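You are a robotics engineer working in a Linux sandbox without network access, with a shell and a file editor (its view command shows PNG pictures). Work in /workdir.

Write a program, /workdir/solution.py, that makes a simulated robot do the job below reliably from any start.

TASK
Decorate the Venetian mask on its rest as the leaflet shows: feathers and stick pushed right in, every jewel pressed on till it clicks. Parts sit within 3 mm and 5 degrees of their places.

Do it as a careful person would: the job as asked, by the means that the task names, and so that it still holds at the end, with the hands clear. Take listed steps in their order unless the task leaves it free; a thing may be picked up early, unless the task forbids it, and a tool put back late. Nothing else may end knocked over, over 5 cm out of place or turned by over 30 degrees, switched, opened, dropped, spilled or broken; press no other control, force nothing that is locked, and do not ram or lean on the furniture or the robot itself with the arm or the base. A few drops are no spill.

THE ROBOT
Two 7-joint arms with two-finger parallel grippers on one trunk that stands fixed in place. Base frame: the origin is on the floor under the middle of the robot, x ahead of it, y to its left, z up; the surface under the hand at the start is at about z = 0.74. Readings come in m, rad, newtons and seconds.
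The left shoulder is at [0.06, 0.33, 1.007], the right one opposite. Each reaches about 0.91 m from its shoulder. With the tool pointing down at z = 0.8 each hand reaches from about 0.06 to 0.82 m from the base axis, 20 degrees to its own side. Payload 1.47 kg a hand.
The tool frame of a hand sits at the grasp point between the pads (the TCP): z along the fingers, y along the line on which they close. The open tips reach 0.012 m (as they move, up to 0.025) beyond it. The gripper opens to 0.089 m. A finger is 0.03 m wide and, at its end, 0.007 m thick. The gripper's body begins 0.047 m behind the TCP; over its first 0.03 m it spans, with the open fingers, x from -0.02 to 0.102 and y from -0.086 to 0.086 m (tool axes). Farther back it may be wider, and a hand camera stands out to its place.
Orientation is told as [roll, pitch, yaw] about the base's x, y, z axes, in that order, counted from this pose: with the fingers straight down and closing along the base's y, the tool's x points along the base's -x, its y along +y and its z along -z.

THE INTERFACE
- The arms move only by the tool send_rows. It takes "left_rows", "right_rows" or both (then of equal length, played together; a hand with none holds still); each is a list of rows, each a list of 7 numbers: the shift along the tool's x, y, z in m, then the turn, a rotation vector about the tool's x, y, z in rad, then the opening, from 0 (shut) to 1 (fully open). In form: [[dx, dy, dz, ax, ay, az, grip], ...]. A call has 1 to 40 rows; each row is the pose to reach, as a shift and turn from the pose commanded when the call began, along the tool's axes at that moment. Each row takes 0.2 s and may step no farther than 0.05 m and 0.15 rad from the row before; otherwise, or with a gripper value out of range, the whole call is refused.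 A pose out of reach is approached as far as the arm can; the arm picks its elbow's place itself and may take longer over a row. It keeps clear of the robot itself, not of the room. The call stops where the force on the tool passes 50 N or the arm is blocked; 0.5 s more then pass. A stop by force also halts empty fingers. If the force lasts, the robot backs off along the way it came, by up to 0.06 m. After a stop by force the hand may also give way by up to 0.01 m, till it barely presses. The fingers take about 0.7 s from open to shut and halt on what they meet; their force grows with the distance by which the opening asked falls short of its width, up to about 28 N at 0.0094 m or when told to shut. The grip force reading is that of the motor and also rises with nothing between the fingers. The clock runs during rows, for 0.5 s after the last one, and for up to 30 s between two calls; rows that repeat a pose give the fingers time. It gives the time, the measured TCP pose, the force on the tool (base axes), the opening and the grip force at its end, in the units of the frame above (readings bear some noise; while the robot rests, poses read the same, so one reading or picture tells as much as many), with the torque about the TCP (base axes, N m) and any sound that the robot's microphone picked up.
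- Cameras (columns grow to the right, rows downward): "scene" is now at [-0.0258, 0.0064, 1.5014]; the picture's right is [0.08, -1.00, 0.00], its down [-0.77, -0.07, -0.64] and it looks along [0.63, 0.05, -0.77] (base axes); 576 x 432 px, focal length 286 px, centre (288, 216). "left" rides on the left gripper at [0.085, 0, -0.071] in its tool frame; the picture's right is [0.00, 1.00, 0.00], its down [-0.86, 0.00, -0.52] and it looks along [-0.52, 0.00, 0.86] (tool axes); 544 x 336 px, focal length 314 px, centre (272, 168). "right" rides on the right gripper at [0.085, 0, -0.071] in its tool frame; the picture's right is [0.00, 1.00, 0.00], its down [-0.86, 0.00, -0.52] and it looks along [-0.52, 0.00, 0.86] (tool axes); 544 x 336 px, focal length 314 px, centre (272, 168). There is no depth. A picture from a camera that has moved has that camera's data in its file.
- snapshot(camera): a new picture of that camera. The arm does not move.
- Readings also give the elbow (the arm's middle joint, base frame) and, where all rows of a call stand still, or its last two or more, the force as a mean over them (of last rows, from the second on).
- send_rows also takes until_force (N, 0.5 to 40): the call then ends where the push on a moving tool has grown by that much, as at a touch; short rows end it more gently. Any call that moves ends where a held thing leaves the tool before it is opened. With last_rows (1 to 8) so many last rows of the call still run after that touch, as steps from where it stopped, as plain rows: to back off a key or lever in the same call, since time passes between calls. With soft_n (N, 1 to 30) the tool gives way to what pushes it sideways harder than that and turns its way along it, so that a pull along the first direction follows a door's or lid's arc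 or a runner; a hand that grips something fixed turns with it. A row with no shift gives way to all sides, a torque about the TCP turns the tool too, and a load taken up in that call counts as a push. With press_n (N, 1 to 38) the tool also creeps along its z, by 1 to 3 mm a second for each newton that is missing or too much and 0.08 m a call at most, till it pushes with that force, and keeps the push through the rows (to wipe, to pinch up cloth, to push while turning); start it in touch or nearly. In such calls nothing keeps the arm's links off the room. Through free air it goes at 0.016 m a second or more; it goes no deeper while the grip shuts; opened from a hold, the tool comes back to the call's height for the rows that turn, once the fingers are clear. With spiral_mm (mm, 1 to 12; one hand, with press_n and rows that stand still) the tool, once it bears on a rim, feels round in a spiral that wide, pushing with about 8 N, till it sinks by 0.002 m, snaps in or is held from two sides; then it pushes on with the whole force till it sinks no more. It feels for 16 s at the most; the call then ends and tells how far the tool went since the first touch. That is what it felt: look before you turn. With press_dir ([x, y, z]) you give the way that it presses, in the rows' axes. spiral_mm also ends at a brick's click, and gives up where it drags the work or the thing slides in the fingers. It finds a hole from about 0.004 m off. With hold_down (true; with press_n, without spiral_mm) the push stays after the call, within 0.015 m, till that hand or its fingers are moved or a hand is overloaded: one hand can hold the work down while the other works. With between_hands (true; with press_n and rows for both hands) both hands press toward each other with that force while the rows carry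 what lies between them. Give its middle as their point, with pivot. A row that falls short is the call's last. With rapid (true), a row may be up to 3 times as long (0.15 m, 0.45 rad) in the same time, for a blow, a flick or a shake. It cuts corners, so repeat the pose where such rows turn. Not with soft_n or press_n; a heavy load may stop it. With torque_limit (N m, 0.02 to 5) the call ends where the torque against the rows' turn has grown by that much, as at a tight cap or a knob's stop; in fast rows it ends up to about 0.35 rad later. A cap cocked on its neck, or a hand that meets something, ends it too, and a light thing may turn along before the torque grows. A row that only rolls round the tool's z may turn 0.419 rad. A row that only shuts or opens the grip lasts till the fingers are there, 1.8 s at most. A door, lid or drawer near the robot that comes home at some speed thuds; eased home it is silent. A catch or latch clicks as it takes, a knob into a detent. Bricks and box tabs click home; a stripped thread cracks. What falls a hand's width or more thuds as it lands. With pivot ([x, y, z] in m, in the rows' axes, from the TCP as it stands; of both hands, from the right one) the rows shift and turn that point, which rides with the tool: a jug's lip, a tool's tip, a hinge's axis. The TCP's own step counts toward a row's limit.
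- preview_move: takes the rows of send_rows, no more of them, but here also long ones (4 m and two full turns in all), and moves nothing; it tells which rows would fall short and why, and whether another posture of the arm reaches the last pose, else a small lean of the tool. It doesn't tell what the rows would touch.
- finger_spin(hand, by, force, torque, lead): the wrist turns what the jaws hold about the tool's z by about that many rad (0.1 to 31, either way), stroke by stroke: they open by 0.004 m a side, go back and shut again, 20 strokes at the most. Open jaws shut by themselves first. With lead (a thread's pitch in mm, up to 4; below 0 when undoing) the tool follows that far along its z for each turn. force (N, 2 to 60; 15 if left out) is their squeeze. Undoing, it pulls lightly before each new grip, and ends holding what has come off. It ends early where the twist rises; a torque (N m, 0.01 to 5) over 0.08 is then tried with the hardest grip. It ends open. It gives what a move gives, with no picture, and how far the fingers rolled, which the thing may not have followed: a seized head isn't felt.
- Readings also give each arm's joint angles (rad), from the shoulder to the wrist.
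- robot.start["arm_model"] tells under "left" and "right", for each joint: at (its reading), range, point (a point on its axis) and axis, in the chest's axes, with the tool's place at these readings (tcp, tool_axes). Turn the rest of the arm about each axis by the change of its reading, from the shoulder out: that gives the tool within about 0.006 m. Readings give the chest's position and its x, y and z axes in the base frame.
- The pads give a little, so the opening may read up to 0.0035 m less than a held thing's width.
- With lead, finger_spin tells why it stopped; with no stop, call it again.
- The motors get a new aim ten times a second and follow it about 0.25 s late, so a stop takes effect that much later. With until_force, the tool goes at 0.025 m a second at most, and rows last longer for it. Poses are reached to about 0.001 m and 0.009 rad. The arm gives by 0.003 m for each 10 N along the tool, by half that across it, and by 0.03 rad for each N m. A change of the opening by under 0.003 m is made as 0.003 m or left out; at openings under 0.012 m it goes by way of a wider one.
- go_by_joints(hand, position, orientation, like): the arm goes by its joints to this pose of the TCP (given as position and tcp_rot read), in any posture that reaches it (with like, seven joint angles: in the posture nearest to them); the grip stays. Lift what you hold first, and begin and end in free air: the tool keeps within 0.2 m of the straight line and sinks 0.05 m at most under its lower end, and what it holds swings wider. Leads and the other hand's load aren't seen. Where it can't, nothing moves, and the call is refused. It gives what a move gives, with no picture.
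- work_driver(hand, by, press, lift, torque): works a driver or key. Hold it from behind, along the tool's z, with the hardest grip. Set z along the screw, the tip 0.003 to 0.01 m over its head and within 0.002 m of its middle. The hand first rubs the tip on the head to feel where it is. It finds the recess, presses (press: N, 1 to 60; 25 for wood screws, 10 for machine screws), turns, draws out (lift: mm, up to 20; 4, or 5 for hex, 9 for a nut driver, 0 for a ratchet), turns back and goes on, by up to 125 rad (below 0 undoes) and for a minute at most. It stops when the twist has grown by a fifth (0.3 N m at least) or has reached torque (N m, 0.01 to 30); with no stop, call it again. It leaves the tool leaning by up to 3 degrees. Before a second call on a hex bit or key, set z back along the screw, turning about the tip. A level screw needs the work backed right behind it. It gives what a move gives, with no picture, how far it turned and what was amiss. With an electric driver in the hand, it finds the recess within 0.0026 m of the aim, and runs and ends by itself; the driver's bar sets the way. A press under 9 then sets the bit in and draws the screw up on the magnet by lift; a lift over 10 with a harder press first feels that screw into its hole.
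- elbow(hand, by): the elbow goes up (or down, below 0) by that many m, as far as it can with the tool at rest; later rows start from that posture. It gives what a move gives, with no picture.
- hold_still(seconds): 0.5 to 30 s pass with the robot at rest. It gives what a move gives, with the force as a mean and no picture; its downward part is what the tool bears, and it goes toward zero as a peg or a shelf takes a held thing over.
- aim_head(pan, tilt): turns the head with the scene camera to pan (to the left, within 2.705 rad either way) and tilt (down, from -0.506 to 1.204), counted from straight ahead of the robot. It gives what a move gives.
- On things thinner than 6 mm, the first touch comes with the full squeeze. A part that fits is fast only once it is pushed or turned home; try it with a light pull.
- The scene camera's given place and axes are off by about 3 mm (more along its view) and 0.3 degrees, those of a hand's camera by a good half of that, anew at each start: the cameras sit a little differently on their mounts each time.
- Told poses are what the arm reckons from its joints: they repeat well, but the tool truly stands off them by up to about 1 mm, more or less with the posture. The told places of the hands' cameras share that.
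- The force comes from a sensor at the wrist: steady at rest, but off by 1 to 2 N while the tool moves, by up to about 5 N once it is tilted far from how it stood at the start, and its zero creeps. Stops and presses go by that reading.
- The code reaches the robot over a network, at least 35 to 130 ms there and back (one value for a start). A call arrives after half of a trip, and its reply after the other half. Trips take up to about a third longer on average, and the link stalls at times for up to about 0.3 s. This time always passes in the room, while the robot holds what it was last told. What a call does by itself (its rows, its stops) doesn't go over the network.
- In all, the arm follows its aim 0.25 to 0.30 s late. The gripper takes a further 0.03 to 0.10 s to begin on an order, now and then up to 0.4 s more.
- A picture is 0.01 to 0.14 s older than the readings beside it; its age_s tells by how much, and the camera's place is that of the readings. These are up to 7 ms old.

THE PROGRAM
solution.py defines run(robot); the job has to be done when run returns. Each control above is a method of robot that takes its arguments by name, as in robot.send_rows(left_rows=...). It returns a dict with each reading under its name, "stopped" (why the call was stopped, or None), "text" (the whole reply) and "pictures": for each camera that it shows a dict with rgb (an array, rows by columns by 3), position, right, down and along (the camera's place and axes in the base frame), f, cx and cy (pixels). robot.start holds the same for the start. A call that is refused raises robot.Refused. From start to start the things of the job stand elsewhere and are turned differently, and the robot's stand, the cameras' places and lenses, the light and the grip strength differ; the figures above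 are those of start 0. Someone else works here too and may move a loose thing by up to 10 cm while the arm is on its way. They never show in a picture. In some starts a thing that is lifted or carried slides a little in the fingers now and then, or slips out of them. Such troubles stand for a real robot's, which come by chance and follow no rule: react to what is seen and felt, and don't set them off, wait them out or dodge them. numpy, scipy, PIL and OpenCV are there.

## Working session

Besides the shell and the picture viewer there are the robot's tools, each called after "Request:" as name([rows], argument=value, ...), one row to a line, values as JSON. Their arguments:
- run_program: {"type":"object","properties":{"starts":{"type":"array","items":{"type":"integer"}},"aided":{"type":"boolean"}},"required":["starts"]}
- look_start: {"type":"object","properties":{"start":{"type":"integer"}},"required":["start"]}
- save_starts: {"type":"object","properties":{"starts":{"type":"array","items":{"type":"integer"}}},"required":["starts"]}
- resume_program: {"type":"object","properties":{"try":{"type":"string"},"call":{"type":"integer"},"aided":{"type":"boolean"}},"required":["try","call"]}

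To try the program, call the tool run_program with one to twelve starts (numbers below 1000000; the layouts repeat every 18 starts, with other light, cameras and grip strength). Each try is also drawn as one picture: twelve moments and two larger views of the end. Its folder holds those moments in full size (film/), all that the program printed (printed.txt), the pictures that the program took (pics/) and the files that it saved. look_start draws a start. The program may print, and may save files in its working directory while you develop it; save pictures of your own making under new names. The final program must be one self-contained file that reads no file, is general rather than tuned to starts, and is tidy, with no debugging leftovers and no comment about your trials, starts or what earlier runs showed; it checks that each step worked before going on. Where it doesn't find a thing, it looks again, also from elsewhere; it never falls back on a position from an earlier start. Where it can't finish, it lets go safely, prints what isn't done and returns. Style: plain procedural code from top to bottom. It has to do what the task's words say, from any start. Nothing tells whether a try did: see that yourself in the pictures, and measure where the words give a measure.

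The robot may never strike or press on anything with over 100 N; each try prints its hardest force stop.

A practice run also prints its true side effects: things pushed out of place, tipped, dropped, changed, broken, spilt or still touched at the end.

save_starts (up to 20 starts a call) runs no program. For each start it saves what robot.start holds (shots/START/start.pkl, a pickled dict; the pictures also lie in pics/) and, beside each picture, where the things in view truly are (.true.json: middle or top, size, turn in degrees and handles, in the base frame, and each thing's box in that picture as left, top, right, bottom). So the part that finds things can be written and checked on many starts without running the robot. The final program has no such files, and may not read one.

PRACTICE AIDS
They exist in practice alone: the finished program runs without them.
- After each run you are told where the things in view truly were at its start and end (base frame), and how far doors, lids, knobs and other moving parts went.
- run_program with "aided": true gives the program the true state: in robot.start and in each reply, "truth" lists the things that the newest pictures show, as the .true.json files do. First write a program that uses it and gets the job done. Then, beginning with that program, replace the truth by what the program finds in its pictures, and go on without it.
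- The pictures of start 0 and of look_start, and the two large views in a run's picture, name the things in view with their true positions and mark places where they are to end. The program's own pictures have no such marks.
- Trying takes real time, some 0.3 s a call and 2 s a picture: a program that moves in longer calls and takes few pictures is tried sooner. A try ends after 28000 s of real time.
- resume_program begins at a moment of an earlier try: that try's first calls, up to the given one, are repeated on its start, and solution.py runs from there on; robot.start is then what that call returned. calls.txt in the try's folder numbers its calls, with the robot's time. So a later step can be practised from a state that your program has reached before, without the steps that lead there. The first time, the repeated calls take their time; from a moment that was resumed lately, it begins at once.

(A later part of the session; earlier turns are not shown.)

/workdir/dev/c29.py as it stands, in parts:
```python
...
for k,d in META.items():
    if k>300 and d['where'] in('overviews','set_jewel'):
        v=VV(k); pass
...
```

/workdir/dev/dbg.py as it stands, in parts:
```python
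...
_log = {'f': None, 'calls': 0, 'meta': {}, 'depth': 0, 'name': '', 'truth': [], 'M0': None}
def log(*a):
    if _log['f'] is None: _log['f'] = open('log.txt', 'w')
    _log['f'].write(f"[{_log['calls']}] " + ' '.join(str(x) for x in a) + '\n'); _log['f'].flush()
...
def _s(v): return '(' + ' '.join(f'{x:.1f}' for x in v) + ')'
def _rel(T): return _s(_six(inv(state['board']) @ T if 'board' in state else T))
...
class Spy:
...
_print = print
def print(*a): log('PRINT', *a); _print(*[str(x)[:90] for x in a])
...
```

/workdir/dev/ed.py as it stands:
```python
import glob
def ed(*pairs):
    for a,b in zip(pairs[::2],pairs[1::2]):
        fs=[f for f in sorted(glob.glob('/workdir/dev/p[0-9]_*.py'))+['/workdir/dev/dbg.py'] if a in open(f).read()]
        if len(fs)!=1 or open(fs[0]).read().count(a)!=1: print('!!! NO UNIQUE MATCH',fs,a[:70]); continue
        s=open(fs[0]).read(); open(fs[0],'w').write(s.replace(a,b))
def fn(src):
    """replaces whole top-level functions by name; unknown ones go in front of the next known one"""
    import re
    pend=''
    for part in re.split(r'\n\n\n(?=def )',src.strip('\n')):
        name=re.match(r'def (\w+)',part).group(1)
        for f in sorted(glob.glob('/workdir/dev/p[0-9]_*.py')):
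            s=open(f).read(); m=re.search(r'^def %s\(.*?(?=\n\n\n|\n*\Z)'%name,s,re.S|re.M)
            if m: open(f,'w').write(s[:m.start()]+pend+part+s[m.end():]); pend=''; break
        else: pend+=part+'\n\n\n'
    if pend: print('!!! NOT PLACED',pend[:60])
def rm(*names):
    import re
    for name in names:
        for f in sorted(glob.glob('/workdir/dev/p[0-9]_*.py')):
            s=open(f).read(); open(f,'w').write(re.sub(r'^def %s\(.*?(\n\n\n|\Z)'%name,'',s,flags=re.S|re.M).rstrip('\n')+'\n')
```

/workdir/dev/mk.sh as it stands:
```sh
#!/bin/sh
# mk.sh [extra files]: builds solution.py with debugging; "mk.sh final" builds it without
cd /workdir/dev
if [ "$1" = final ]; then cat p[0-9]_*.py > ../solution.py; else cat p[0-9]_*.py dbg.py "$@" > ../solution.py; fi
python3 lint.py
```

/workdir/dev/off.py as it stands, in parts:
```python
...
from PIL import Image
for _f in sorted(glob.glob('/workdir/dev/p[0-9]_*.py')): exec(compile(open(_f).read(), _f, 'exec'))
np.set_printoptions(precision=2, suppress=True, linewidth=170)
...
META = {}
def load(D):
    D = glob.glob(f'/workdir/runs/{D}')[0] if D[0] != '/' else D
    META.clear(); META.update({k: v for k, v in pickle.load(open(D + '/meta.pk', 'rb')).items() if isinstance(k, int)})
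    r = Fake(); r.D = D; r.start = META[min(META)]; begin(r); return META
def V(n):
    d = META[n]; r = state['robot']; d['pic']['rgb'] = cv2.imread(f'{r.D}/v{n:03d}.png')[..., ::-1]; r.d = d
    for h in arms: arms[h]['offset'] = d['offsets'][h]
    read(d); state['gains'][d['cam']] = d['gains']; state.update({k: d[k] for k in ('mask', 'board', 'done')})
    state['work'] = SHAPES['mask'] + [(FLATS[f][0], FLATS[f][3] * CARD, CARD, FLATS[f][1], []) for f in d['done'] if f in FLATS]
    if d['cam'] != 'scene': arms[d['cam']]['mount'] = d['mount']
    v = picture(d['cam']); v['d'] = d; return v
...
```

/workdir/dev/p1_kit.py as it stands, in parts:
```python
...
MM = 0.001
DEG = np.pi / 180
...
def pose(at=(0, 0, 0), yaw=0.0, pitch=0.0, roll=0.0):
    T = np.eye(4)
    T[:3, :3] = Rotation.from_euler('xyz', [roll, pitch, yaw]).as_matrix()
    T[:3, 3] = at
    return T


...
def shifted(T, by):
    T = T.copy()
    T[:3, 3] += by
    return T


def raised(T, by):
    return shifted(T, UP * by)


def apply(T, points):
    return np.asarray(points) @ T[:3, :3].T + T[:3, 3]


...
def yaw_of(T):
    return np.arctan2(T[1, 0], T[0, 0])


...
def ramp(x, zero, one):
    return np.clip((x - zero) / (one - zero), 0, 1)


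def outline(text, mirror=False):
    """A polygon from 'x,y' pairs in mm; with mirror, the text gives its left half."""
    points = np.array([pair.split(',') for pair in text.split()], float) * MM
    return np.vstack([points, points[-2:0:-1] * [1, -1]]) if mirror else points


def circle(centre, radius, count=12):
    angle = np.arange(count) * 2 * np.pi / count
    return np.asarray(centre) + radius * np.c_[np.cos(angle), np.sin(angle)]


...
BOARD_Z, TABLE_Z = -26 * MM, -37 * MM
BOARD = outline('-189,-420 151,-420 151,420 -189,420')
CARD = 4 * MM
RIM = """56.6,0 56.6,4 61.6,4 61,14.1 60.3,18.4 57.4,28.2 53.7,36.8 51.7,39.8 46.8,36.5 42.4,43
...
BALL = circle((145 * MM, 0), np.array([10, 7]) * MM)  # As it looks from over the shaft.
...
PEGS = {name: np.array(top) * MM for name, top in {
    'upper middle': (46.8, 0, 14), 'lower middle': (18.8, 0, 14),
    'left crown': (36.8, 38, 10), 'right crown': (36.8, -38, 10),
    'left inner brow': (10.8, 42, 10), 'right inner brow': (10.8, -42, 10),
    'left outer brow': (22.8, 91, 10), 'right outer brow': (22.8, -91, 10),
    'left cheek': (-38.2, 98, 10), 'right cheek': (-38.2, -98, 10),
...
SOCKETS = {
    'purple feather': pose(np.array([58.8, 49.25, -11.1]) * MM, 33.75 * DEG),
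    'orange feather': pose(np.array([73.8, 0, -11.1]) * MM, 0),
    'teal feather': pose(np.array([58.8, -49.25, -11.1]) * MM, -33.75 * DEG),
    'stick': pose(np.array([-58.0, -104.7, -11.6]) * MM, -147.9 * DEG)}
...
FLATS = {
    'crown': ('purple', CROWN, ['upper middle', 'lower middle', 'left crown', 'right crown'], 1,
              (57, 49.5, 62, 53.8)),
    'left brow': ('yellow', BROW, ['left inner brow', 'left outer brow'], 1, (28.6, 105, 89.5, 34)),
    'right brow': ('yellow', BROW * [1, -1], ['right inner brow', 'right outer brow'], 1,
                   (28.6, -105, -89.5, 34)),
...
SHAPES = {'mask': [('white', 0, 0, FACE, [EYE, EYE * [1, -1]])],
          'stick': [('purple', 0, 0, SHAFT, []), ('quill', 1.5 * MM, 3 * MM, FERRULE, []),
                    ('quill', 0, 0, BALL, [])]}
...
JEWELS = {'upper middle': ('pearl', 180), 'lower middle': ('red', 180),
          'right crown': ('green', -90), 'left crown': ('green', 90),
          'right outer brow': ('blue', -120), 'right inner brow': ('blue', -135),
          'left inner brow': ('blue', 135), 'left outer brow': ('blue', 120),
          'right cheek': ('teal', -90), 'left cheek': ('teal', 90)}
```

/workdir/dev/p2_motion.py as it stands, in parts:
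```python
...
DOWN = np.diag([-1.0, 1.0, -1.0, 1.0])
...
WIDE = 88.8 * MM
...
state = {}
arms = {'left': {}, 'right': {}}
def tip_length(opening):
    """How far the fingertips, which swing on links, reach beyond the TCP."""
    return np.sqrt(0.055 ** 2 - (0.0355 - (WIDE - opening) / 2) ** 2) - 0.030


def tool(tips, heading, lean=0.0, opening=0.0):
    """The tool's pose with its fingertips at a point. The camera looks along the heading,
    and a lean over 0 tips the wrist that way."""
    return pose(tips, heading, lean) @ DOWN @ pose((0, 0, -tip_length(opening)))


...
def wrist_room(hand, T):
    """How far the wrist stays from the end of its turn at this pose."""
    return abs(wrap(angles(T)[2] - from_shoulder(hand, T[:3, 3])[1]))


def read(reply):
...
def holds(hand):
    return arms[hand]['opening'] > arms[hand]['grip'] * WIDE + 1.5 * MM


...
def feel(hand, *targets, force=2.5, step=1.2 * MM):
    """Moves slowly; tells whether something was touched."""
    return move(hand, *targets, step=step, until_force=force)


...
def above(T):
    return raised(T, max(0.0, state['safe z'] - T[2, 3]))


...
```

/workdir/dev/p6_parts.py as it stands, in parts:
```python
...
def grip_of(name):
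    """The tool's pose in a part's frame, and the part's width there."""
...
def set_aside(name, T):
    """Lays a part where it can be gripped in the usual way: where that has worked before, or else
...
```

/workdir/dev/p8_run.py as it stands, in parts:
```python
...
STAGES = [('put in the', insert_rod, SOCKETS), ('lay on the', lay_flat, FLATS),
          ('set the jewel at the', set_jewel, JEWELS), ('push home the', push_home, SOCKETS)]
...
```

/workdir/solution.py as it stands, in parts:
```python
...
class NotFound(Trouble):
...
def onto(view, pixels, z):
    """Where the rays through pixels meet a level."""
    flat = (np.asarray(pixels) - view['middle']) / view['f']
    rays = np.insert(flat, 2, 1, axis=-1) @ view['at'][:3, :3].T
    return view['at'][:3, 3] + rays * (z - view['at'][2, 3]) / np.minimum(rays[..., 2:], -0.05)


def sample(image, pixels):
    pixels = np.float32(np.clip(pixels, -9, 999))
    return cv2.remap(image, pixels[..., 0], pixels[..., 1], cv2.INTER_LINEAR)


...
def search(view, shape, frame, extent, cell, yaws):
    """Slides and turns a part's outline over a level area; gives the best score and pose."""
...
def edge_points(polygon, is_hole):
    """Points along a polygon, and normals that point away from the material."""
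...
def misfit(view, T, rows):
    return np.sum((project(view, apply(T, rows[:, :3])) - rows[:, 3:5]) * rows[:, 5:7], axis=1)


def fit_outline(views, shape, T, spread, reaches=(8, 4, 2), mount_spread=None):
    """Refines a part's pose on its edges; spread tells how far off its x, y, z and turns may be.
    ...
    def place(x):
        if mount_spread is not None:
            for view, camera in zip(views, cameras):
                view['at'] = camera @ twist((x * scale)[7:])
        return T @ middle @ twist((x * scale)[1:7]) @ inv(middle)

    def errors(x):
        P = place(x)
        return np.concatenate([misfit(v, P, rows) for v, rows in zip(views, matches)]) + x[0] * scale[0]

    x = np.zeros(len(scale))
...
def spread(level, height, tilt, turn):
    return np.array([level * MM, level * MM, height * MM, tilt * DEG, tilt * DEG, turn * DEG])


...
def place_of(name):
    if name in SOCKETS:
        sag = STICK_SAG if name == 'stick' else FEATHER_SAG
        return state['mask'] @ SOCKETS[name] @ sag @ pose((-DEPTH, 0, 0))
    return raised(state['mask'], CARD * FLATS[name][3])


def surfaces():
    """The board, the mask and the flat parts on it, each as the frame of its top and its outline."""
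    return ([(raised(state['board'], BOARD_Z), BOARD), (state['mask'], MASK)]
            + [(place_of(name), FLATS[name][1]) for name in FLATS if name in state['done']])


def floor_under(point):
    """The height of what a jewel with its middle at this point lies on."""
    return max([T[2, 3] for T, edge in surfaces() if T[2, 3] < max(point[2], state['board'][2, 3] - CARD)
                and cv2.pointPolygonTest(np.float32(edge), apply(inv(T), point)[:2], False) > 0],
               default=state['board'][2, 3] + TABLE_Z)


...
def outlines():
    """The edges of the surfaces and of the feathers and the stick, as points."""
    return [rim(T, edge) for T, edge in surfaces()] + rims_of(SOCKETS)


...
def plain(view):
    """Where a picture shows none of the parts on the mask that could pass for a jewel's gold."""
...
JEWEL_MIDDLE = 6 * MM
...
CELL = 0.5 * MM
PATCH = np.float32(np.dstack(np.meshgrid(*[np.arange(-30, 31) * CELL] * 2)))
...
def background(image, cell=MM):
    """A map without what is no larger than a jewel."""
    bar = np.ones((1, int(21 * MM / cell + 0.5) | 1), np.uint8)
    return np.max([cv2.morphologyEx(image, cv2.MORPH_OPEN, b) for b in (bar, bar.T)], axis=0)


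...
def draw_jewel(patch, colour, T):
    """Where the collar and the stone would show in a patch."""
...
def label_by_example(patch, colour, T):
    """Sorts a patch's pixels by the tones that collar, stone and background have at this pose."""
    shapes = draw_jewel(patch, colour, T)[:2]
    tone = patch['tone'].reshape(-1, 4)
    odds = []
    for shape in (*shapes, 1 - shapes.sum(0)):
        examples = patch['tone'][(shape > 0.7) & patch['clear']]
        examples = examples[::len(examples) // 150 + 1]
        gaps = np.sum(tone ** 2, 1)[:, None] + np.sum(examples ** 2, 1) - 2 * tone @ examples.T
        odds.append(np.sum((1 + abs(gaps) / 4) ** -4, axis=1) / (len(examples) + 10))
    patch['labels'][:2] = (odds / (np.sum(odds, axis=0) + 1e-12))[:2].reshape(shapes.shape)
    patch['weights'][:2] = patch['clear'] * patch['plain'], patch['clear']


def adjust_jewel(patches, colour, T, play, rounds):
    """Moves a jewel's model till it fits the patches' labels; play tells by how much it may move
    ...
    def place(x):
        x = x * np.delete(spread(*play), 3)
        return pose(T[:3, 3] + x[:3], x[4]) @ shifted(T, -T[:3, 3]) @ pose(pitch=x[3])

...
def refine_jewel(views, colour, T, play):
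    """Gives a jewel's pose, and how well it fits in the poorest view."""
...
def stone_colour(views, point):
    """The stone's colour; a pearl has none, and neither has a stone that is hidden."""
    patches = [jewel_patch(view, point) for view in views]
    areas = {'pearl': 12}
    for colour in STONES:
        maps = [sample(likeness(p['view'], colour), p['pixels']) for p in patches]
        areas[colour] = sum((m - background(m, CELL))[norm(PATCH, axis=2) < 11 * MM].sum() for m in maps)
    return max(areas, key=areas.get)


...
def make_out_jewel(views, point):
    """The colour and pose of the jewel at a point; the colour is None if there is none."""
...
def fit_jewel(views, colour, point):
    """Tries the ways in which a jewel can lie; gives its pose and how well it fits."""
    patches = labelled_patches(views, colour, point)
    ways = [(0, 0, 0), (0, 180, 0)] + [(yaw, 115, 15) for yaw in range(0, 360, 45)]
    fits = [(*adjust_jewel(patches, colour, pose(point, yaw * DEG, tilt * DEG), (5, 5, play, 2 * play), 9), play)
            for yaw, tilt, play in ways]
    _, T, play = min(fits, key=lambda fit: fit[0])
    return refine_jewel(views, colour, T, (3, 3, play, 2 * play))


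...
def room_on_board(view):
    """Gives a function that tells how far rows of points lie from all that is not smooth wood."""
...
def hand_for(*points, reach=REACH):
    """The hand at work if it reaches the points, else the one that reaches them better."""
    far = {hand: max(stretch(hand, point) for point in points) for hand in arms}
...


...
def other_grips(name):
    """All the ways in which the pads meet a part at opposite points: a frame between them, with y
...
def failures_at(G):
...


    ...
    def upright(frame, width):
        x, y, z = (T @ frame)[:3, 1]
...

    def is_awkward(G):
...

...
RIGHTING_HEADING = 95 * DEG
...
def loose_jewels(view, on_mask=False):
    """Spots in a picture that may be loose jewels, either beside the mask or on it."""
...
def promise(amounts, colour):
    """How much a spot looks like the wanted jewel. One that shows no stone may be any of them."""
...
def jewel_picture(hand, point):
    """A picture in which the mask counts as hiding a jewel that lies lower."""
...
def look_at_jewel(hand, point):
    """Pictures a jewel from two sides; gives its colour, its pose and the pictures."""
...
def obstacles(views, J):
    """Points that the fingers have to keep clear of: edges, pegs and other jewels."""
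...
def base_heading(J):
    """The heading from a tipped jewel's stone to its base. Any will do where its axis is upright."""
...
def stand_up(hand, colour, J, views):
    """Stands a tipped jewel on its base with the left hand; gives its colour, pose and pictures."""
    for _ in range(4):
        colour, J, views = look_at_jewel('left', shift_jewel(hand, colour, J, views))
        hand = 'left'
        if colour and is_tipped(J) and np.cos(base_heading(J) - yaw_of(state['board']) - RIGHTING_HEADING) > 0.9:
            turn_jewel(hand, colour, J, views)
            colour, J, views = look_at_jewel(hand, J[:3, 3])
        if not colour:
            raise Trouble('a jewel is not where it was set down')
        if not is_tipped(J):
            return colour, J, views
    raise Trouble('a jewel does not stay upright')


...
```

```bash
cd /workdir/dev; sed -i "s/set_aside('right','right brow',/set_aside('right brow',/" c29.py; cat >> c29.py <<'E'
state['homes']['right brow']=state['board']@pose((-.02,-.23,-.014)); state['hand']='right'
set_aside('right brow',state['board']@pose((-.0445,-.2391,-.0245),0,10.7*DEG,-8.2*DEG))
E
python3 c29.py 2>&1 | tail -24; grep -n '.\{101,\}' p[0-9]_*.py | cut -c1-150
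```

```text
  mv r [ -60. -306.  146.    0.    0. -180.]
  mv r [-100.  -60.  182.    0.    0. -180.]
  mv r [ -15. -312.   58.  -12.    0.  -78.]
  mv r [ -15. -312.    1.  -12.    0.  -78.]
  mv r [ -15. -312.   11.  -12.    0.  -78.] 5
  mv r [ -15. -312.   58.  -12.    0.  -78.]
  mv r [-113. -183.   58.    0.    6. -153.]
  mv r [-113. -183.   17.    0.    6. -153.] 5
  mv r [-113. -183.   -7.    0.    6. -153.] 2.5
  mv r [-113. -183.   58.    0.    6. -153.]
0.5357246398925781
0 [(np.float64(0.172), 150), (np.float64(0.171), 150)] 0 [(np.float64(0.132), 180), (np.float64(0.132), 180)] 0 [(np.float64(0.287), 180), (np.float64(0.395), 180)] 
2 [(np.float64(0.288), -94), (np.float64(0.163), -94)] 2 [(np.float64(0.241), -54), (np.float64(0.14), -54)] 2 [(np.float64(0.282), -144), (np.float64(0.44), -144)] 
4 [(np.float64(0.173), 150), (np.float64(0.17), 150)] 4 [(np.float64(0.133), 180), (np.float64(0.131), 180)] 4 [(np.float64(0.323), 150), (np.float64(0.347), 150)] 
6 [(np.float64(0.174), 149), (np.float64(0.169), 149)] 6 [(np.float64(0.134), 179), (np.float64(0.13), 179)] 6 [(np.float64(0.298), 169), (np.float64(0.378), 169)] 
  mv r [ -60. -306.  146.    0.    0. -180.]
  mv r [ -15. -312.   58.  -12.    0.  -78.]
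  mv r [ -15. -312.    1.  -12.    0.  -78.]
  mv r [ -15. -312.   11.  -12.    0.  -78.] 5
  mv r [ -15. -312.   58.  -12.    0.  -78.]
  mv r [   4. -307.   58.    0.    6.  -78.]
  mv r [   4. -307.   25.    0.    6.  -78.] 5
  mv r [   4. -307.    1.    0.    6.  -78.] 2.5
  mv r [   4. -307.   58.    0.    6.  -78.]
p1_kit.py:109:MASK = outline(RIM + '-45.2,102.8 -53.7,93.5 -61.2,77.4 -65.6,59 -61.4,23.5 -66.3,8.7 -73.8,0', True)
p1_kit.py:119:BROW = outline("""37.7,125.8 35,124.4 31.9,122.1 29.2,119.3 24.9,113.7 21.6,122.5 19.4,126.5 14,133.6
p2_motion.py:95:        if arm['taken'] is not None and ('left the tool' in str(reply['stopped']) or not holds(hand)):
p3_vision.py:77:        pale = ramp(abs(hue - 54), 14, 10) * ramp(saturation, 0.04, 0.1) + ramp(view['rgb'].min(2), 220, 235)
p3_vision.py:113:            cv2.fillPoly(stamp, [np.int32(apply(place, np.insert(p, 2, 0, 1))[:, :2] / cell + half + 0.5)
p3_vision.py:117:        scores = sum(cv2.matchTemplate(seen, stamp - 0.7 * ring * stamp.sum() / ring.sum(), cv2.TM_CCORR)
p3_vision.py:158:            offset = across[5:-5][best[1]] + np.clip((before[best] - after[best]) / bend / 4, -0.5, 0.5)
p3_vision.py:163:            rows.append(np.c_[points, pixels + normals * offset[:, None], normals, weight][in_sight])
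p3_vision.py:188:        return np.concatenate([misfit(v, P, rows) for v, rows in zip(views, matches)]) + x[0] * scale[0]
p4_jewelvision.py:18:    """The board, the mask and the flat parts on it, each as the frame of its top and its outline."""
p4_jewelvision.py:25:    return max([T[2, 3] for T, edge in surfaces() if T[2, 3] < max(point[2], state['board'][2, 3] - CARD)
p4_jewelvision.py:95:    """Small gold, pearly or stone-coloured spots on a level area: place and amount of each colour."""
p4_jewelvision.py:127:            'clear': sample(view['clear'], pixels) > 0.99, 'plain': sample(plain(view), pixels) * (1 - glare)}
p4_jewelvision.py:187:        return np.concatenate([((draw_jewel(p, colour, place(x)) - p['labels']) * p['weights']).ravel()
p4_jewelvision.py:210:    for label, shape, weight, power in zip(patch['labels'], draw_jewel(patch, colour, T), weights, (1, 2)):
p4_jewelvision.py:235:        areas[colour] = sum((m - background(m, CELL))[norm(PATCH, axis=2) < 11 * MM].sum() for m in maps)
p4_jewelvision.py:258:    fits = [(*adjust_jewel(patches, colour, pose(point, yaw * DEG, tilt * DEG), (5, 5, play, 2 * play), 9), play)
p5_find.py:19:        score, M = search(view, state['work'], pose((0.5, 0, state['mask'][2, 3])), (0.25, 0.35), 4 * MM,
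p5_find.py:36:            score, M = search(views[0], state['work'], M, (0.03, 0.03), 2 * MM, np.arange(-8, 9, 2) * DEG)
p5_find.py:65:        state['mask'] = state['board'] = pose(by_right[:3, 3], (yaw_of(by_left) + yaw_of(by_right)) / 2)
p5_find.py:67:        left.update(offset=left['offset'] + gap, at=shifted(left['at'], gap), aim=shifted(left['aim'], gap))
p5_find.py:74:        M, share = fit_outline([view], state['work'], state['mask'], spread(play, 0.01, 0.01, play / 3), reaches)
p5_find.py:112:    return lambda points: sample(room, (apply(inv(state['board']), points)[..., :2] - BOARD[0]) / (2 * MM) + 1)
p5_find.py:162:    """Puts what a hand holds back where it was taken, lifts the hands clear and unwinds the arms."""
p6_parts.py:6:NUDGES = np.array([(0, 0), (-1, 0), (1, 0), (0, -1), (0, 1), (-1, -1), (-2, 0), (2, 0), (0, -2), (0, 2),
p6_parts.py:22:    """How much of a part's outline has to fit; the stick's stripes and the barbs break theirs up."""
p6_parts.py:60:        T, share = fit_outline([view], shape, T, spread(4, 0.1 if name in SOCKETS else 4, 0.5, 4), (4, 3, 2))
p6_parts.py:62:            hand = hand_for(apply(T, middle), apply(place_of(name), middle) if name in FLATS else T[:3, 3], reach=0)
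p6_parts.py:74:    points = np.vstack([edge_points(edge, False)[0] for *_, edge, _ in SHAPES[name] if edge is not BALL])
p6_parts.py:79:            a, b = (xs[(abs(ys - y) < 0.7 * MM) & (abs(xs) < 11 * MM)] for y in (ys.min(), ys.max()))
p6_parts.py:80:            if 7 * MM < np.ptp(ys) < 78 * MM and abs(a[:, None] - b).min(initial=1) < 0.12 * np.ptp(ys):
p6_parts.py:91:    return sum(norm((G - B)[:3, 3]) < 12 * MM and abs(G[:3, 1] @ B[:3, 1]) > 0.95 for B in state['bad grips'])
p6_parts.py:112:        return crowding + lopsided + failures_at(G) + (is_awkward(G) or is_awkward(goal @ inv(T) @ G))
p6_parts.py:125:              for x in range(-160, -99, 10) for y in range(-160, 161, 10) for yaw in range(0, 360, 15)]
p6_parts.py:173:    play = np.array([MM, 0.3 * MM, MM, 0.01 * DEG, 2 * DEG, 0.2 * DEG]) if name in SOCKETS else spread(2, 0.3, 1, 3)
p6_parts.py:206:    """Grips a feather or the stick that is in its socket, and pushes till it meets the socket's end."""
p6_parts.py:263:        hover, seat = (T @ pose((*nudge, 0)) @ inv(seen) for T in (raised(state['mask'], 21 * MM), place_of(name)))
p6_parts.py:280:    """Pushes a feather or the stick right in once more, since they creep out when the mask is worked on."""
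p7_jewels.py:52:        return [above(pose(point, heading) @ tool(np.array([45, 80 * side, 50]) * MM, 0)) for side in (1, -1)]
p7_jewels.py:87:    return np.vstack(outlines() + [np.insert(circle(top[:2], radius), 2, top[2], axis=1) for top, radius in tops
p7_jewels.py:110:        finger = np.interp((tip_length(width) - z) / MM, (6.5, 8, 26, 30), (7.5, 13.5, 13.5, 22)) * MM
p7_jewels.py:112:        failures = sum(np.cos(heading - h) > 0.9 and abs(ahead) <= abs(a) for h, a in state['bad grips'])
p7_jewels.py:113:        return 2 * min(room, 3 * MM) - cost - MM * (wrist_room(hand, G) < 20 * DEG) - 5 * MM * failures
p7_jewels.py:118:    J, share = refine_jewel(views + [jewel_picture(hand, J[:3, 3])], colour, J, (2, 2, 10 * tipped, 10 * tipped))
p7_jewels.py:132:    places = np.array([[(x * MM, y * MM, BOARD_Z) for x in range(-155, -119, 5) for y in range(-20, 260, 5)]])
p7_jewels.py:139:    """The heading from a tipped jewel's stone to its base. Any will do where its axis is upright."""
p7_jewels.py:150:               for turn in np.arange(0, 360, 15) * DEG for ahead in (-14.5, -12, -9, -6, 0, 6, 9, 12, 14.5)]
p7_jewels.py:178:        if colour and is_tipped(J) and np.cos(base_heading(J) - yaw_of(state['board']) - RIGHTING_HEADING) > 0.9:
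p7_jewels.py:194:        for point, amounts in strays + sorted(loose_jewels(view), key=lambda spot: -promise(spot[1], colour)):
p7_jewels.py:195:            if promise(amounts, colour) < 0.01 or any(norm(point - other) < 12 * MM for other in tried):
p7_jewels.py:244:        jewel = state['mask'] @ pose(PEGS[peg], JEWELS[peg][1] * DEG) @ pose((*nudge, JEWEL_MIDDLE + height))
p7_jewels.py:274:        if not feel(hand, raised(top, -5 * MM)) or not -2 * MM < (arms[hand]['at'] - top)[2, 3] < 5 * MM:
p8_run.py:24:            state['ended at'] = min((arm['at'][:3, 3] for arm in arms.values()), key=lambda at: at[2])
```

```bash
cd /workdir/dev; mkdir -p bak9; cp p[0-9]_*.py bak9/; cat > e5.py <<'E'
from ed import *
ed(
"""MASK = outline(RIM + '-45.2,102.8 -53.7,93.5 -61.2,77.4 -65.6,59 -61.4,23.5 -66.3,8.7 -73.8,0', True)""",
'''MASK = outline(RIM + """-45.2,102.8 -53.7,93.5 -61.2,77.4 -65.6,59 -61.4,23.5 -66.3,8.7
    -73.8,0""", True)''',
"""19.4,126.5 14,133.6
    12.4,123""", """19.4,126.5
    14,133.6 12.4,123""",
"""        if arm['taken'] is not None and ('left the tool' in str(reply['stopped']) or not holds(hand)):
""", """        empty = 'left the tool' in str(reply['stopped']) or not holds(hand)
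        if arm['taken'] is not None and empty:
""",
"""        pale = ramp(abs(hue - 54), 14, 10) * ramp(saturation, 0.04, 0.1) + ramp(view['rgb'].min(2), 220, 235)
""", """        pale = (ramp(abs(hue - 54), 14, 10) * ramp(saturation, 0.04, 0.1)
                + ramp(view['rgb'].min(2), 220, 235))
""",
"""            cv2.fillPoly(stamp, [np.int32(apply(place, np.insert(p, 2, 0, 1))[:, :2] / cell + half + 0.5)
                                 for p in [edge] + holes], 1)
""", """            polygons = [apply(place, np.insert(p, 2, 0, 1))[:, :2] for p in [edge] + holes]
            cv2.fillPoly(stamp, [np.int32(p / cell + half + 0.5) for p in polygons], 1)
""",
"""        scores = sum(cv2.matchTemplate(seen, stamp - 0.7 * ring * stamp.sum() / ring.sum(), cv2.TM_CCORR)
                     for seen, stamp in zip(maps, stamps)) / whole.sum()
""", """        kernels = [stamp - 0.7 * ring * stamp.sum() / ring.sum() for stamp in stamps]
        scores = sum(cv2.matchTemplate(seen, kernel, cv2.TM_CCORR)
                     for seen, kernel in zip(maps, kernels)) / whole.sum()
""",
"""            offset = across[5:-5][best[1]] + np.clip((before[best] - after[best]) / bend / 4, -0.5, 0.5)
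""", """            fraction = np.clip((before[best] - after[best]) / bend / 4, -0.5, 0.5)
            offset = across[5:-5][best[1]] + fraction
""",
"""            rows.append(np.c_[points, pixels + normals * offset[:, None], normals, weight][in_sight])
""", """            found = pixels + normals * offset[:, None]
            rows.append(np.c_[points, found, normals, weight][in_sight])
""",
"""        P = place(x)
        return np.concatenate([misfit(v, P, rows) for v, rows in zip(views, matches)]) + x[0] * scale[0]
""", """        P, margin = place(x), x[0] * scale[0]
        return np.concatenate([misfit(v, P, rows) for v, rows in zip(views, matches)]) + margin
""",
'''    """The board, the mask and the flat parts on it, each as the frame of its top and its outline."""''',
'''    """The board, the mask and the flat parts on it: the frame of each top, and its outline."""''',
"""    return max([T[2, 3] for T, edge in surfaces() if T[2, 3] < max(point[2], state['board'][2, 3] - CARD)
""", """    highest = max(point[2], state['board'][2, 3] - CARD)
    return max([T[2, 3] for T, edge in surfaces() if T[2, 3] < highest
""",
'''    """Small gold, pearly or stone-coloured spots on a level area: place and amount of each colour."""''',
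'''    """Small gold, pearly or stone-coloured spots on a level area: each one's place, and how much
    of each colour it has."""''',
"""            'clear': sample(view['clear'], pixels) > 0.99, 'plain': sample(plain(view), pixels) * (1 - glare)}""",
"""            'clear': sample(view['clear'], pixels) > 0.99,
            'plain': sample(plain(view), pixels) * (1 - glare)}""",
"""        return np.concatenate([((draw_jewel(p, colour, place(x)) - p['labels']) * p['weights']).ravel()
""", """        P = place(x)
        return np.concatenate([((draw_jewel(p, colour, P) - p['labels']) * p['weights']).ravel()
""",
"""    for label, shape, weight, power in zip(patch['labels'], draw_jewel(patch, colour, T), weights, (1, 2)):
""", """    shapes = draw_jewel(patch, colour, T)
    for label, shape, weight, power in zip(patch['labels'], shapes, weights, (1, 2)):
""",
"""    areas = {'pearl': 12}
""", """    areas, window = {'pearl': 12}, norm(PATCH, axis=2) < 11 * MM
""",
"""(m - background(m, CELL))[norm(PATCH, axis=2) < 11 * MM].sum()""", """(m - background(m, CELL))[window].sum()""",
"""    ways = [(0, 0, 0), (0, 180, 0)] + [(yaw, 115, 15) for yaw in range(0, 360, 45)]
    fits = [(*adjust_jewel(patches, colour, pose(point, yaw * DEG, tilt * DEG), (5, 5, play, 2 * play), 9), play)
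            for yaw, tilt, play in ways]
""", """    ways = [(0, 0, 0), (0, 180, 0)] + [(yaw, 115, 15) for yaw in range(0, 360, 45)]
    fits = []
    for yaw, tilt, play in ways:
        T = pose(point, yaw * DEG, tilt * DEG)
        fits.append((*adjust_jewel(patches, colour, T, (5, 5, play, 2 * play), 9), play))
""",
"""        score, M = search(view, state['work'], pose((0.5, 0, state['mask'][2, 3])), (0.25, 0.35), 4 * MM,
                          np.arange(-90, 91, 6) * DEG)
""", """        score, M = search(view, state['work'], pose((0.5, 0, state['mask'][2, 3])), (0.25, 0.35),
                          4 * MM, np.arange(-90, 91, 6) * DEG)
""",
"""            score, M = search(views[0], state['work'], M, (0.03, 0.03), 2 * MM, np.arange(-8, 9, 2) * DEG)
""", """            yaws = np.arange(-8, 9, 2) * DEG
            score, M = search(views[0], state['work'], M, (0.03, 0.03), 2 * MM, yaws)
""",
"""        state['mask'] = state['board'] = pose(by_right[:3, 3], (yaw_of(by_left) + yaw_of(by_right)) / 2)
""", """        yaw = (yaw_of(by_left) + yaw_of(by_right)) / 2
        state['mask'] = state['board'] = pose(by_right[:3, 3], yaw)
""",
"""        left.update(offset=left['offset'] + gap, at=shifted(left['at'], gap), aim=shifted(left['aim'], gap))
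""", """        left['offset'] = left['offset'] + gap
        left['at'], left['aim'] = shifted(left['at'], gap), shifted(left['aim'], gap)
""",
"""        M, share = fit_outline([view], state['work'], state['mask'], spread(play, 0.01, 0.01, play / 3), reaches)
""", """        loose = spread(play, 0.01, 0.01, play / 3)
        M, share = fit_outline([view], state['work'], state['mask'], loose, reaches)
""",
"""    return lambda points: sample(room, (apply(inv(state['board']), points)[..., :2] - BOARD[0]) / (2 * MM) + 1)
""", """
    def room_at(points):
        return sample(room, (apply(inv(state['board']), points)[..., :2] - BOARD[0]) / (2 * MM) + 1)

    return room_at
""",
'''    """Puts what a hand holds back where it was taken, lifts the hands clear and unwinds the arms."""''',
'''    """Puts what a hand holds back where it was taken, lifts the hands and unwinds the arms."""''',
"""(-2, 0), (2, 0), (0, -2), (0, 2),
                   (-1, 1)])""", """(-2, 0), (2, 0), (0, -2),
                   (0, 2), (-1, 1)])""",
'''    """How much of a part's outline has to fit; the stick's stripes and the barbs break theirs up."""''',
'''    """How much of a part's outline has to fit; stripes and barbs break an outline up."""''',
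"""        T, share = fit_outline([view], shape, T, spread(4, 0.1 if name in SOCKETS else 4, 0.5, 4), (4, 3, 2))
""", """        loose = spread(4, 0.1 if name in SOCKETS else 4, 0.5, 4)
        T, share = fit_outline([view], shape, T, loose, (4, 3, 2))
""",
"""            hand = hand_for(apply(T, middle), apply(place_of(name), middle) if name in FLATS else T[:3, 3], reach=0)
""", """            also = apply(place_of(name), middle) if name in FLATS else T[:3, 3]
            hand = hand_for(apply(T, middle), also, reach=0)
""",
"""    points = np.vstack([edge_points(edge, False)[0] for *_, edge, _ in SHAPES[name] if edge is not BALL])
""", """    edges = [edge for *_, edge, _ in SHAPES[name] if edge is not BALL]
    points = np.vstack([edge_points(edge, False)[0] for edge in edges])
""",
"""            a, b = (xs[(abs(ys - y) < 0.7 * MM) & (abs(xs) < 11 * MM)] for y in (ys.min(), ys.max()))
            if 7 * MM < np.ptp(ys) < 78 * MM and abs(a[:, None] - b).min(initial=1) < 0.12 * np.ptp(ys):
                yield pose(yaw=heading) @ pose((x, (ys.min() + ys.max()) / 2, 0)), np.ptp(ys)
""", """            sides, width = (ys.min(), ys.max()), np.ptp(ys)
            a, b = (xs[(abs(ys - y) < 0.7 * MM) & (abs(xs) < 11 * MM)] for y in sides)
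            if 7 * MM < width < 78 * MM and abs(a[:, None] - b).min(initial=1) < 0.12 * width:
                yield pose(yaw=heading) @ pose((x, sum(sides) / 2, 0)), width
""",
"""    return sum(norm((G - B)[:3, 3]) < 12 * MM and abs(G[:3, 1] @ B[:3, 1]) > 0.95 for B in state['bad grips'])
""", '''    """How often a grip much like this one has failed."""
    return sum(norm((G - B)[:3, 3]) < 12 * MM and abs(G[:3, 1] @ B[:3, 1]) > 0.95
               for B in state['bad grips'])
''',
"""        return crowding + lopsided + failures_at(G) + (is_awkward(G) or is_awkward(goal @ inv(T) @ G))
""", """        awkward = is_awkward(G) or is_awkward(goal @ inv(T) @ G)
        return crowding + lopsided + awkward + failures_at(G)
""",
"""              for x in range(-160, -99, 10) for y in range(-160, 161, 10) for yaw in range(0, 360, 15)]
""", """              for x in range(-160, -99, 10) for y in range(-160, 161, 10)
              for yaw in range(0, 360, 15)]
""",
"""    play = np.array([MM, 0.3 * MM, MM, 0.01 * DEG, 2 * DEG, 0.2 * DEG]) if name in SOCKETS else spread(2, 0.3, 1, 3)
""", """    if name in SOCKETS:
        play = np.array([MM, 0.3 * MM, MM, 0.01 * DEG, 2 * DEG, 0.2 * DEG])
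    else:
        play = spread(2, 0.3, 1, 3)
""",
'''    """Grips a feather or the stick that is in its socket, and pushes till it meets the socket's end."""''',
'''    """Grips a feather or the stick that is in its socket, and pushes till it meets the end."""''',
"""        hover, seat = (T @ pose((*nudge, 0)) @ inv(seen) for T in (raised(state['mask'], 21 * MM), place_of(name)))
""", """        grip = pose((*nudge, 0)) @ inv(seen)
        hover, seat = raised(state['mask'], 21 * MM) @ grip, place_of(name) @ grip
""",
'''    """Pushes a feather or the stick right in once more, since they creep out when the mask is worked on."""''',
'''    """Pushes a feather or the stick right in once more, since work on the mask may loosen them."""''',
"""        return [above(pose(point, heading) @ tool(np.array([45, 80 * side, 50]) * MM, 0)) for side in (1, -1)]
""", """        return [above(pose(point, heading) @ tool(np.array([45, 80 * side, 50]) * MM, 0))
                for side in (1, -1)]
""",
"""    return np.vstack(outlines() + [np.insert(circle(top[:2], radius), 2, top[2], axis=1) for top, radius in tops
                                   if norm((top - J[:3, 3])[:2]) > radius + 3 * MM])
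""", """    rings = [np.insert(circle(top[:2], radius), 2, top[2], axis=1) for top, radius in tops
             if norm((top - J[:3, 3])[:2]) > radius + 3 * MM]
    return np.vstack(outlines() + rings)
""",
"""        finger = np.interp((tip_length(width) - z) / MM, (6.5, 8, 26, 30), (7.5, 13.5, 13.5, 22)) * MM
""", """        over_tips = (tip_length(width) - z) / MM
        finger = np.interp(over_tips, (6.5, 8, 26, 30), (7.5, 13.5, 13.5, 22)) * MM
""",
"""        failures = sum(np.cos(heading - h) > 0.9 and abs(ahead) <= abs(a) for h, a in state['bad grips'])
        return 2 * min(room, 3 * MM) - cost - MM * (wrist_room(hand, G) < 20 * DEG) - 5 * MM * failures
""", """        failures = sum(np.cos(heading - h) > 0.9 and abs(ahead) <= abs(a)
                       for h, a in state['bad grips'])
        awkward = wrist_room(hand, G) < 20 * DEG
        return 2 * min(room, 3 * MM) - cost - MM * awkward - 5 * MM * failures
""",
"""    J, share = refine_jewel(views + [jewel_picture(hand, J[:3, 3])], colour, J, (2, 2, 10 * tipped, 10 * tipped))
""", """    views = views + [jewel_picture(hand, J[:3, 3])]
    J, share = refine_jewel(views, colour, J, (2, 2, 10 * tipped, 10 * tipped))
""",
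"""    places = np.array([[(x * MM, y * MM, BOARD_Z) for x in range(-155, -119, 5) for y in range(-20, 260, 5)]])
""", """    places = np.array([[(x * MM, y * MM, BOARD_Z)
                        for x in range(-155, -119, 5) for y in range(-20, 260, 5)]])
""",
'''    """The heading from a tipped jewel's stone to its base. Any will do where its axis is upright."""''',
'''    """The heading from a tipped jewel's stone to its base. Any will do if its axis is upright."""''',
"""               for turn in np.arange(0, 360, 15) * DEG for ahead in (-14.5, -12, -9, -6, 0, 6, 9, 12, 14.5)]
""", """               for turn in np.arange(0, 360, 15) * DEG
               for ahead in (-14.5, -12, -9, -6, 0, 6, 9, 12, 14.5)]
""",
"""    for _ in range(4):
        colour, J, views = look_at_jewel('left',""", """    heading = yaw_of(state['board']) + RIGHTING_HEADING
    for _ in range(4):
        colour, J, views = look_at_jewel('left',""",
"""np.cos(base_heading(J) - yaw_of(state['board']) - RIGHTING_HEADING) > 0.9""", """np.cos(base_heading(J) - heading) > 0.9""",
"""        for point, amounts in strays + sorted(loose_jewels(view), key=lambda spot: -promise(spot[1], colour)):
            if promise(amounts, colour) < 0.01 or any(norm(point - other) < 12 * MM for other in tried):
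""", """        spots = sorted(loose_jewels(view), key=lambda spot: -promise(spot[1], colour))
        for point, amounts in strays + spots:
            if promise(amounts, colour) < 0.01 or any(norm(point - old) < 12 * MM for old in tried):
""",
"""        jewel = state['mask'] @ pose(PEGS[peg], JEWELS[peg][1] * DEG) @ pose((*nudge, JEWEL_MIDDLE + height))
        return jewel @ DOWN @ pose(-held)
""", """        top = state['mask'] @ pose(PEGS[peg], JEWELS[peg][1] * DEG)
        return top @ pose((*nudge, JEWEL_MIDDLE + height)) @ DOWN @ pose(-held)
""",
"""        if not feel(hand, raised(top, -5 * MM)) or not -2 * MM < (arms[hand]['at'] - top)[2, 3] < 5 * MM:
""", """        touched = feel(hand, raised(top, -5 * MM))
        if not touched or not -2 * MM < (arms[hand]['at'] - top)[2, 3] < 5 * MM:
""",
"""            state['ended at'] = min((arm['at'][:3, 3] for arm in arms.values()), key=lambda at: at[2])
""", """            hands = [arm['at'][:3, 3] for arm in arms.values()]
            state['ended at'] = min(hands, key=lambda at: at[2])
""")
E
python3 e5.py; ./mk.sh final; grep -n '.\{101,\}' p[0-9]_*.py | cut -c1-150; tail -c 200 p1_kit.py; head -3 p2_motion.py; python3 -m pyflakes ../solution.py; python3 -m pycodestyle --max-line-length=100 ../solution.py | head
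cat > c53.py <<'E'
import sys,hashlib
src=open('off.py').read()
if sys.argv[1]=='old': src=src.replace("/workdir/dev/p[0-9]_*.py","/workdir/dev/bak9/p[0-9]_*.py")
exec(src)
out=[]
load('025_start94')
K=sorted(META)
js=[n for n in K if META[n]['where']=='jewel_picture']
ov=[n for n in K if META[n]['where']=='overview']
for n in ov[:3]:
    v=V(n)
    for name in ('crown','purple feather','stick'):
        s,T=search(v,SHAPES[name],pose(onto(v,v['middle'],state['board'][2,3]-.013)),(.18,.26),2.5*MM,np.arange(0,360,15)*DEG)
        T,sh=fit_outline([v],SHAPES[name],T,spread(4,4,.5,4),(4,3,2)); out+=[s,sh,*T.ravel()]
for a,b in zip(js[:12],js[1:13]):
    if b-a==2:
        vs=[V(a),V(b)]
        for p,_ in loose_jewels(vs[0])[:2]:
            c,J=make_out_jewel(vs,p); out+=[*J.ravel(),obstacles(vs,J).sum(),floor_under(p)]
out+=[sum(F.sum()+w for F,w in other_grips('petal')),room_on_board(V(ov[0]))(apply(state['board'],[[(0,-.2,0),(.05,-.25,0)]])).sum()]
print(len(out),hashlib.md5(np.round(out,9).tobytes()).hexdigest())
E
python3 c53.py old; python3 c53.py new; python3 c29.py | md5sum
```

```text
1675 lines
: ('blue', -120), 'right inner brow': ('blue', -135),
          'left inner brow': ('blue', 135), 'left outer brow': ('blue', 120),
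          'right cheek': ('teal', -90), 'left cheek': ('teal', 90)}
# ---------------------------------------------------------------- the arms

DOWN = np.diag([-1.0, 1.0, -1.0, 1.0])
326 718c2542ed9727bd5ec8fffa88077e3c
326 718c2542ed9727bd5ec8fffa88077e3c
4ac1e073c9b324d0b881dda506dbd3c1  -
python3.13: No module named pyflakes
python3.13: No module named pycodestyle
```

```bash
cd /workdir/dev; sed -i '1i\\n' p2_motion.py; head -4 p2_motion.py; cat > x5.py <<'E'

# chaos for flats only: early drops, forced set-aside in half of them
_log.update(limit=1700, dropped=set(), rng=None, force=set())
_getattr = Spy.__getattr__
def _chaos(s, n):
    g = _getattr(s, n)
    if n != 'send_rows': return g
    def c(**k):
        if _log['rng'] is None: _log['rng'] = np.random.default_rng(int(np.sum(s.start['pictures']['scene']['rgb'], dtype=np.int64)))
        h = 'left' if 'left_rows' in k else 'right'; rows = k[h + '_rows']; name = _log['name']
        if len(k) == 1 and arms[h]['taken'] is not None and norm(rows[-1][:2]) > .05 and name in FLATS and name not in _log['dropped']:
            _log['dropped'].add(name)
            if _log['rng'].random() < (1 if name == 'crown' else .6):
                i = int(_log['rng'].integers(0, max(1, len(rows) - 3))) if _log['rng'].random() < .4 else 0
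                rows = rows[:i] + [r[:6] + [min(1, (arms[h]['opening'] + .012) / WIDE)] for r in rows[i:i + 2]]
                if i == 0 and _log['rng'].random() < .6: rows = [[0] * 6 + [rows[0][6]]] * 2
                r = g(**{h + '_rows': rows}); r['stopped'] = 'the held thing left the tool'
                if _log['rng'].random() < .5: _log['force'].add(name)
                log('CHAOS', name, _s((r[h + '_position'] - state['board'][:3, 3]) * 1e3), 'forced' * (name in _log['force']))
                return r
        return g(**k)
    return c
Spy.__getattr__ = _chaos
_pick_part = pick_part
def pick_part(hand, name, T):
    if name in _log['force']:
        _log['force'].discard(name); state['bad grips'].append(T @ grip_of(name)[0])
    return _pick_part(hand, name, T)
_set_aside = set_aside
def set_aside(name, T):
    log('ASIDE', name, _rel(T), 'home', _rel(state['homes'][name]) if name in state['homes'] else None); _set_aside(name, T)
del STAGES[2:]
def print(*a):
    log('PRINT', *a)
    if a[0] == 'FAILED': _print(*a)
E
./mk.sh x5.py
```

```text
# ---------------------------------------------------------------- the arms

1789 lines
```

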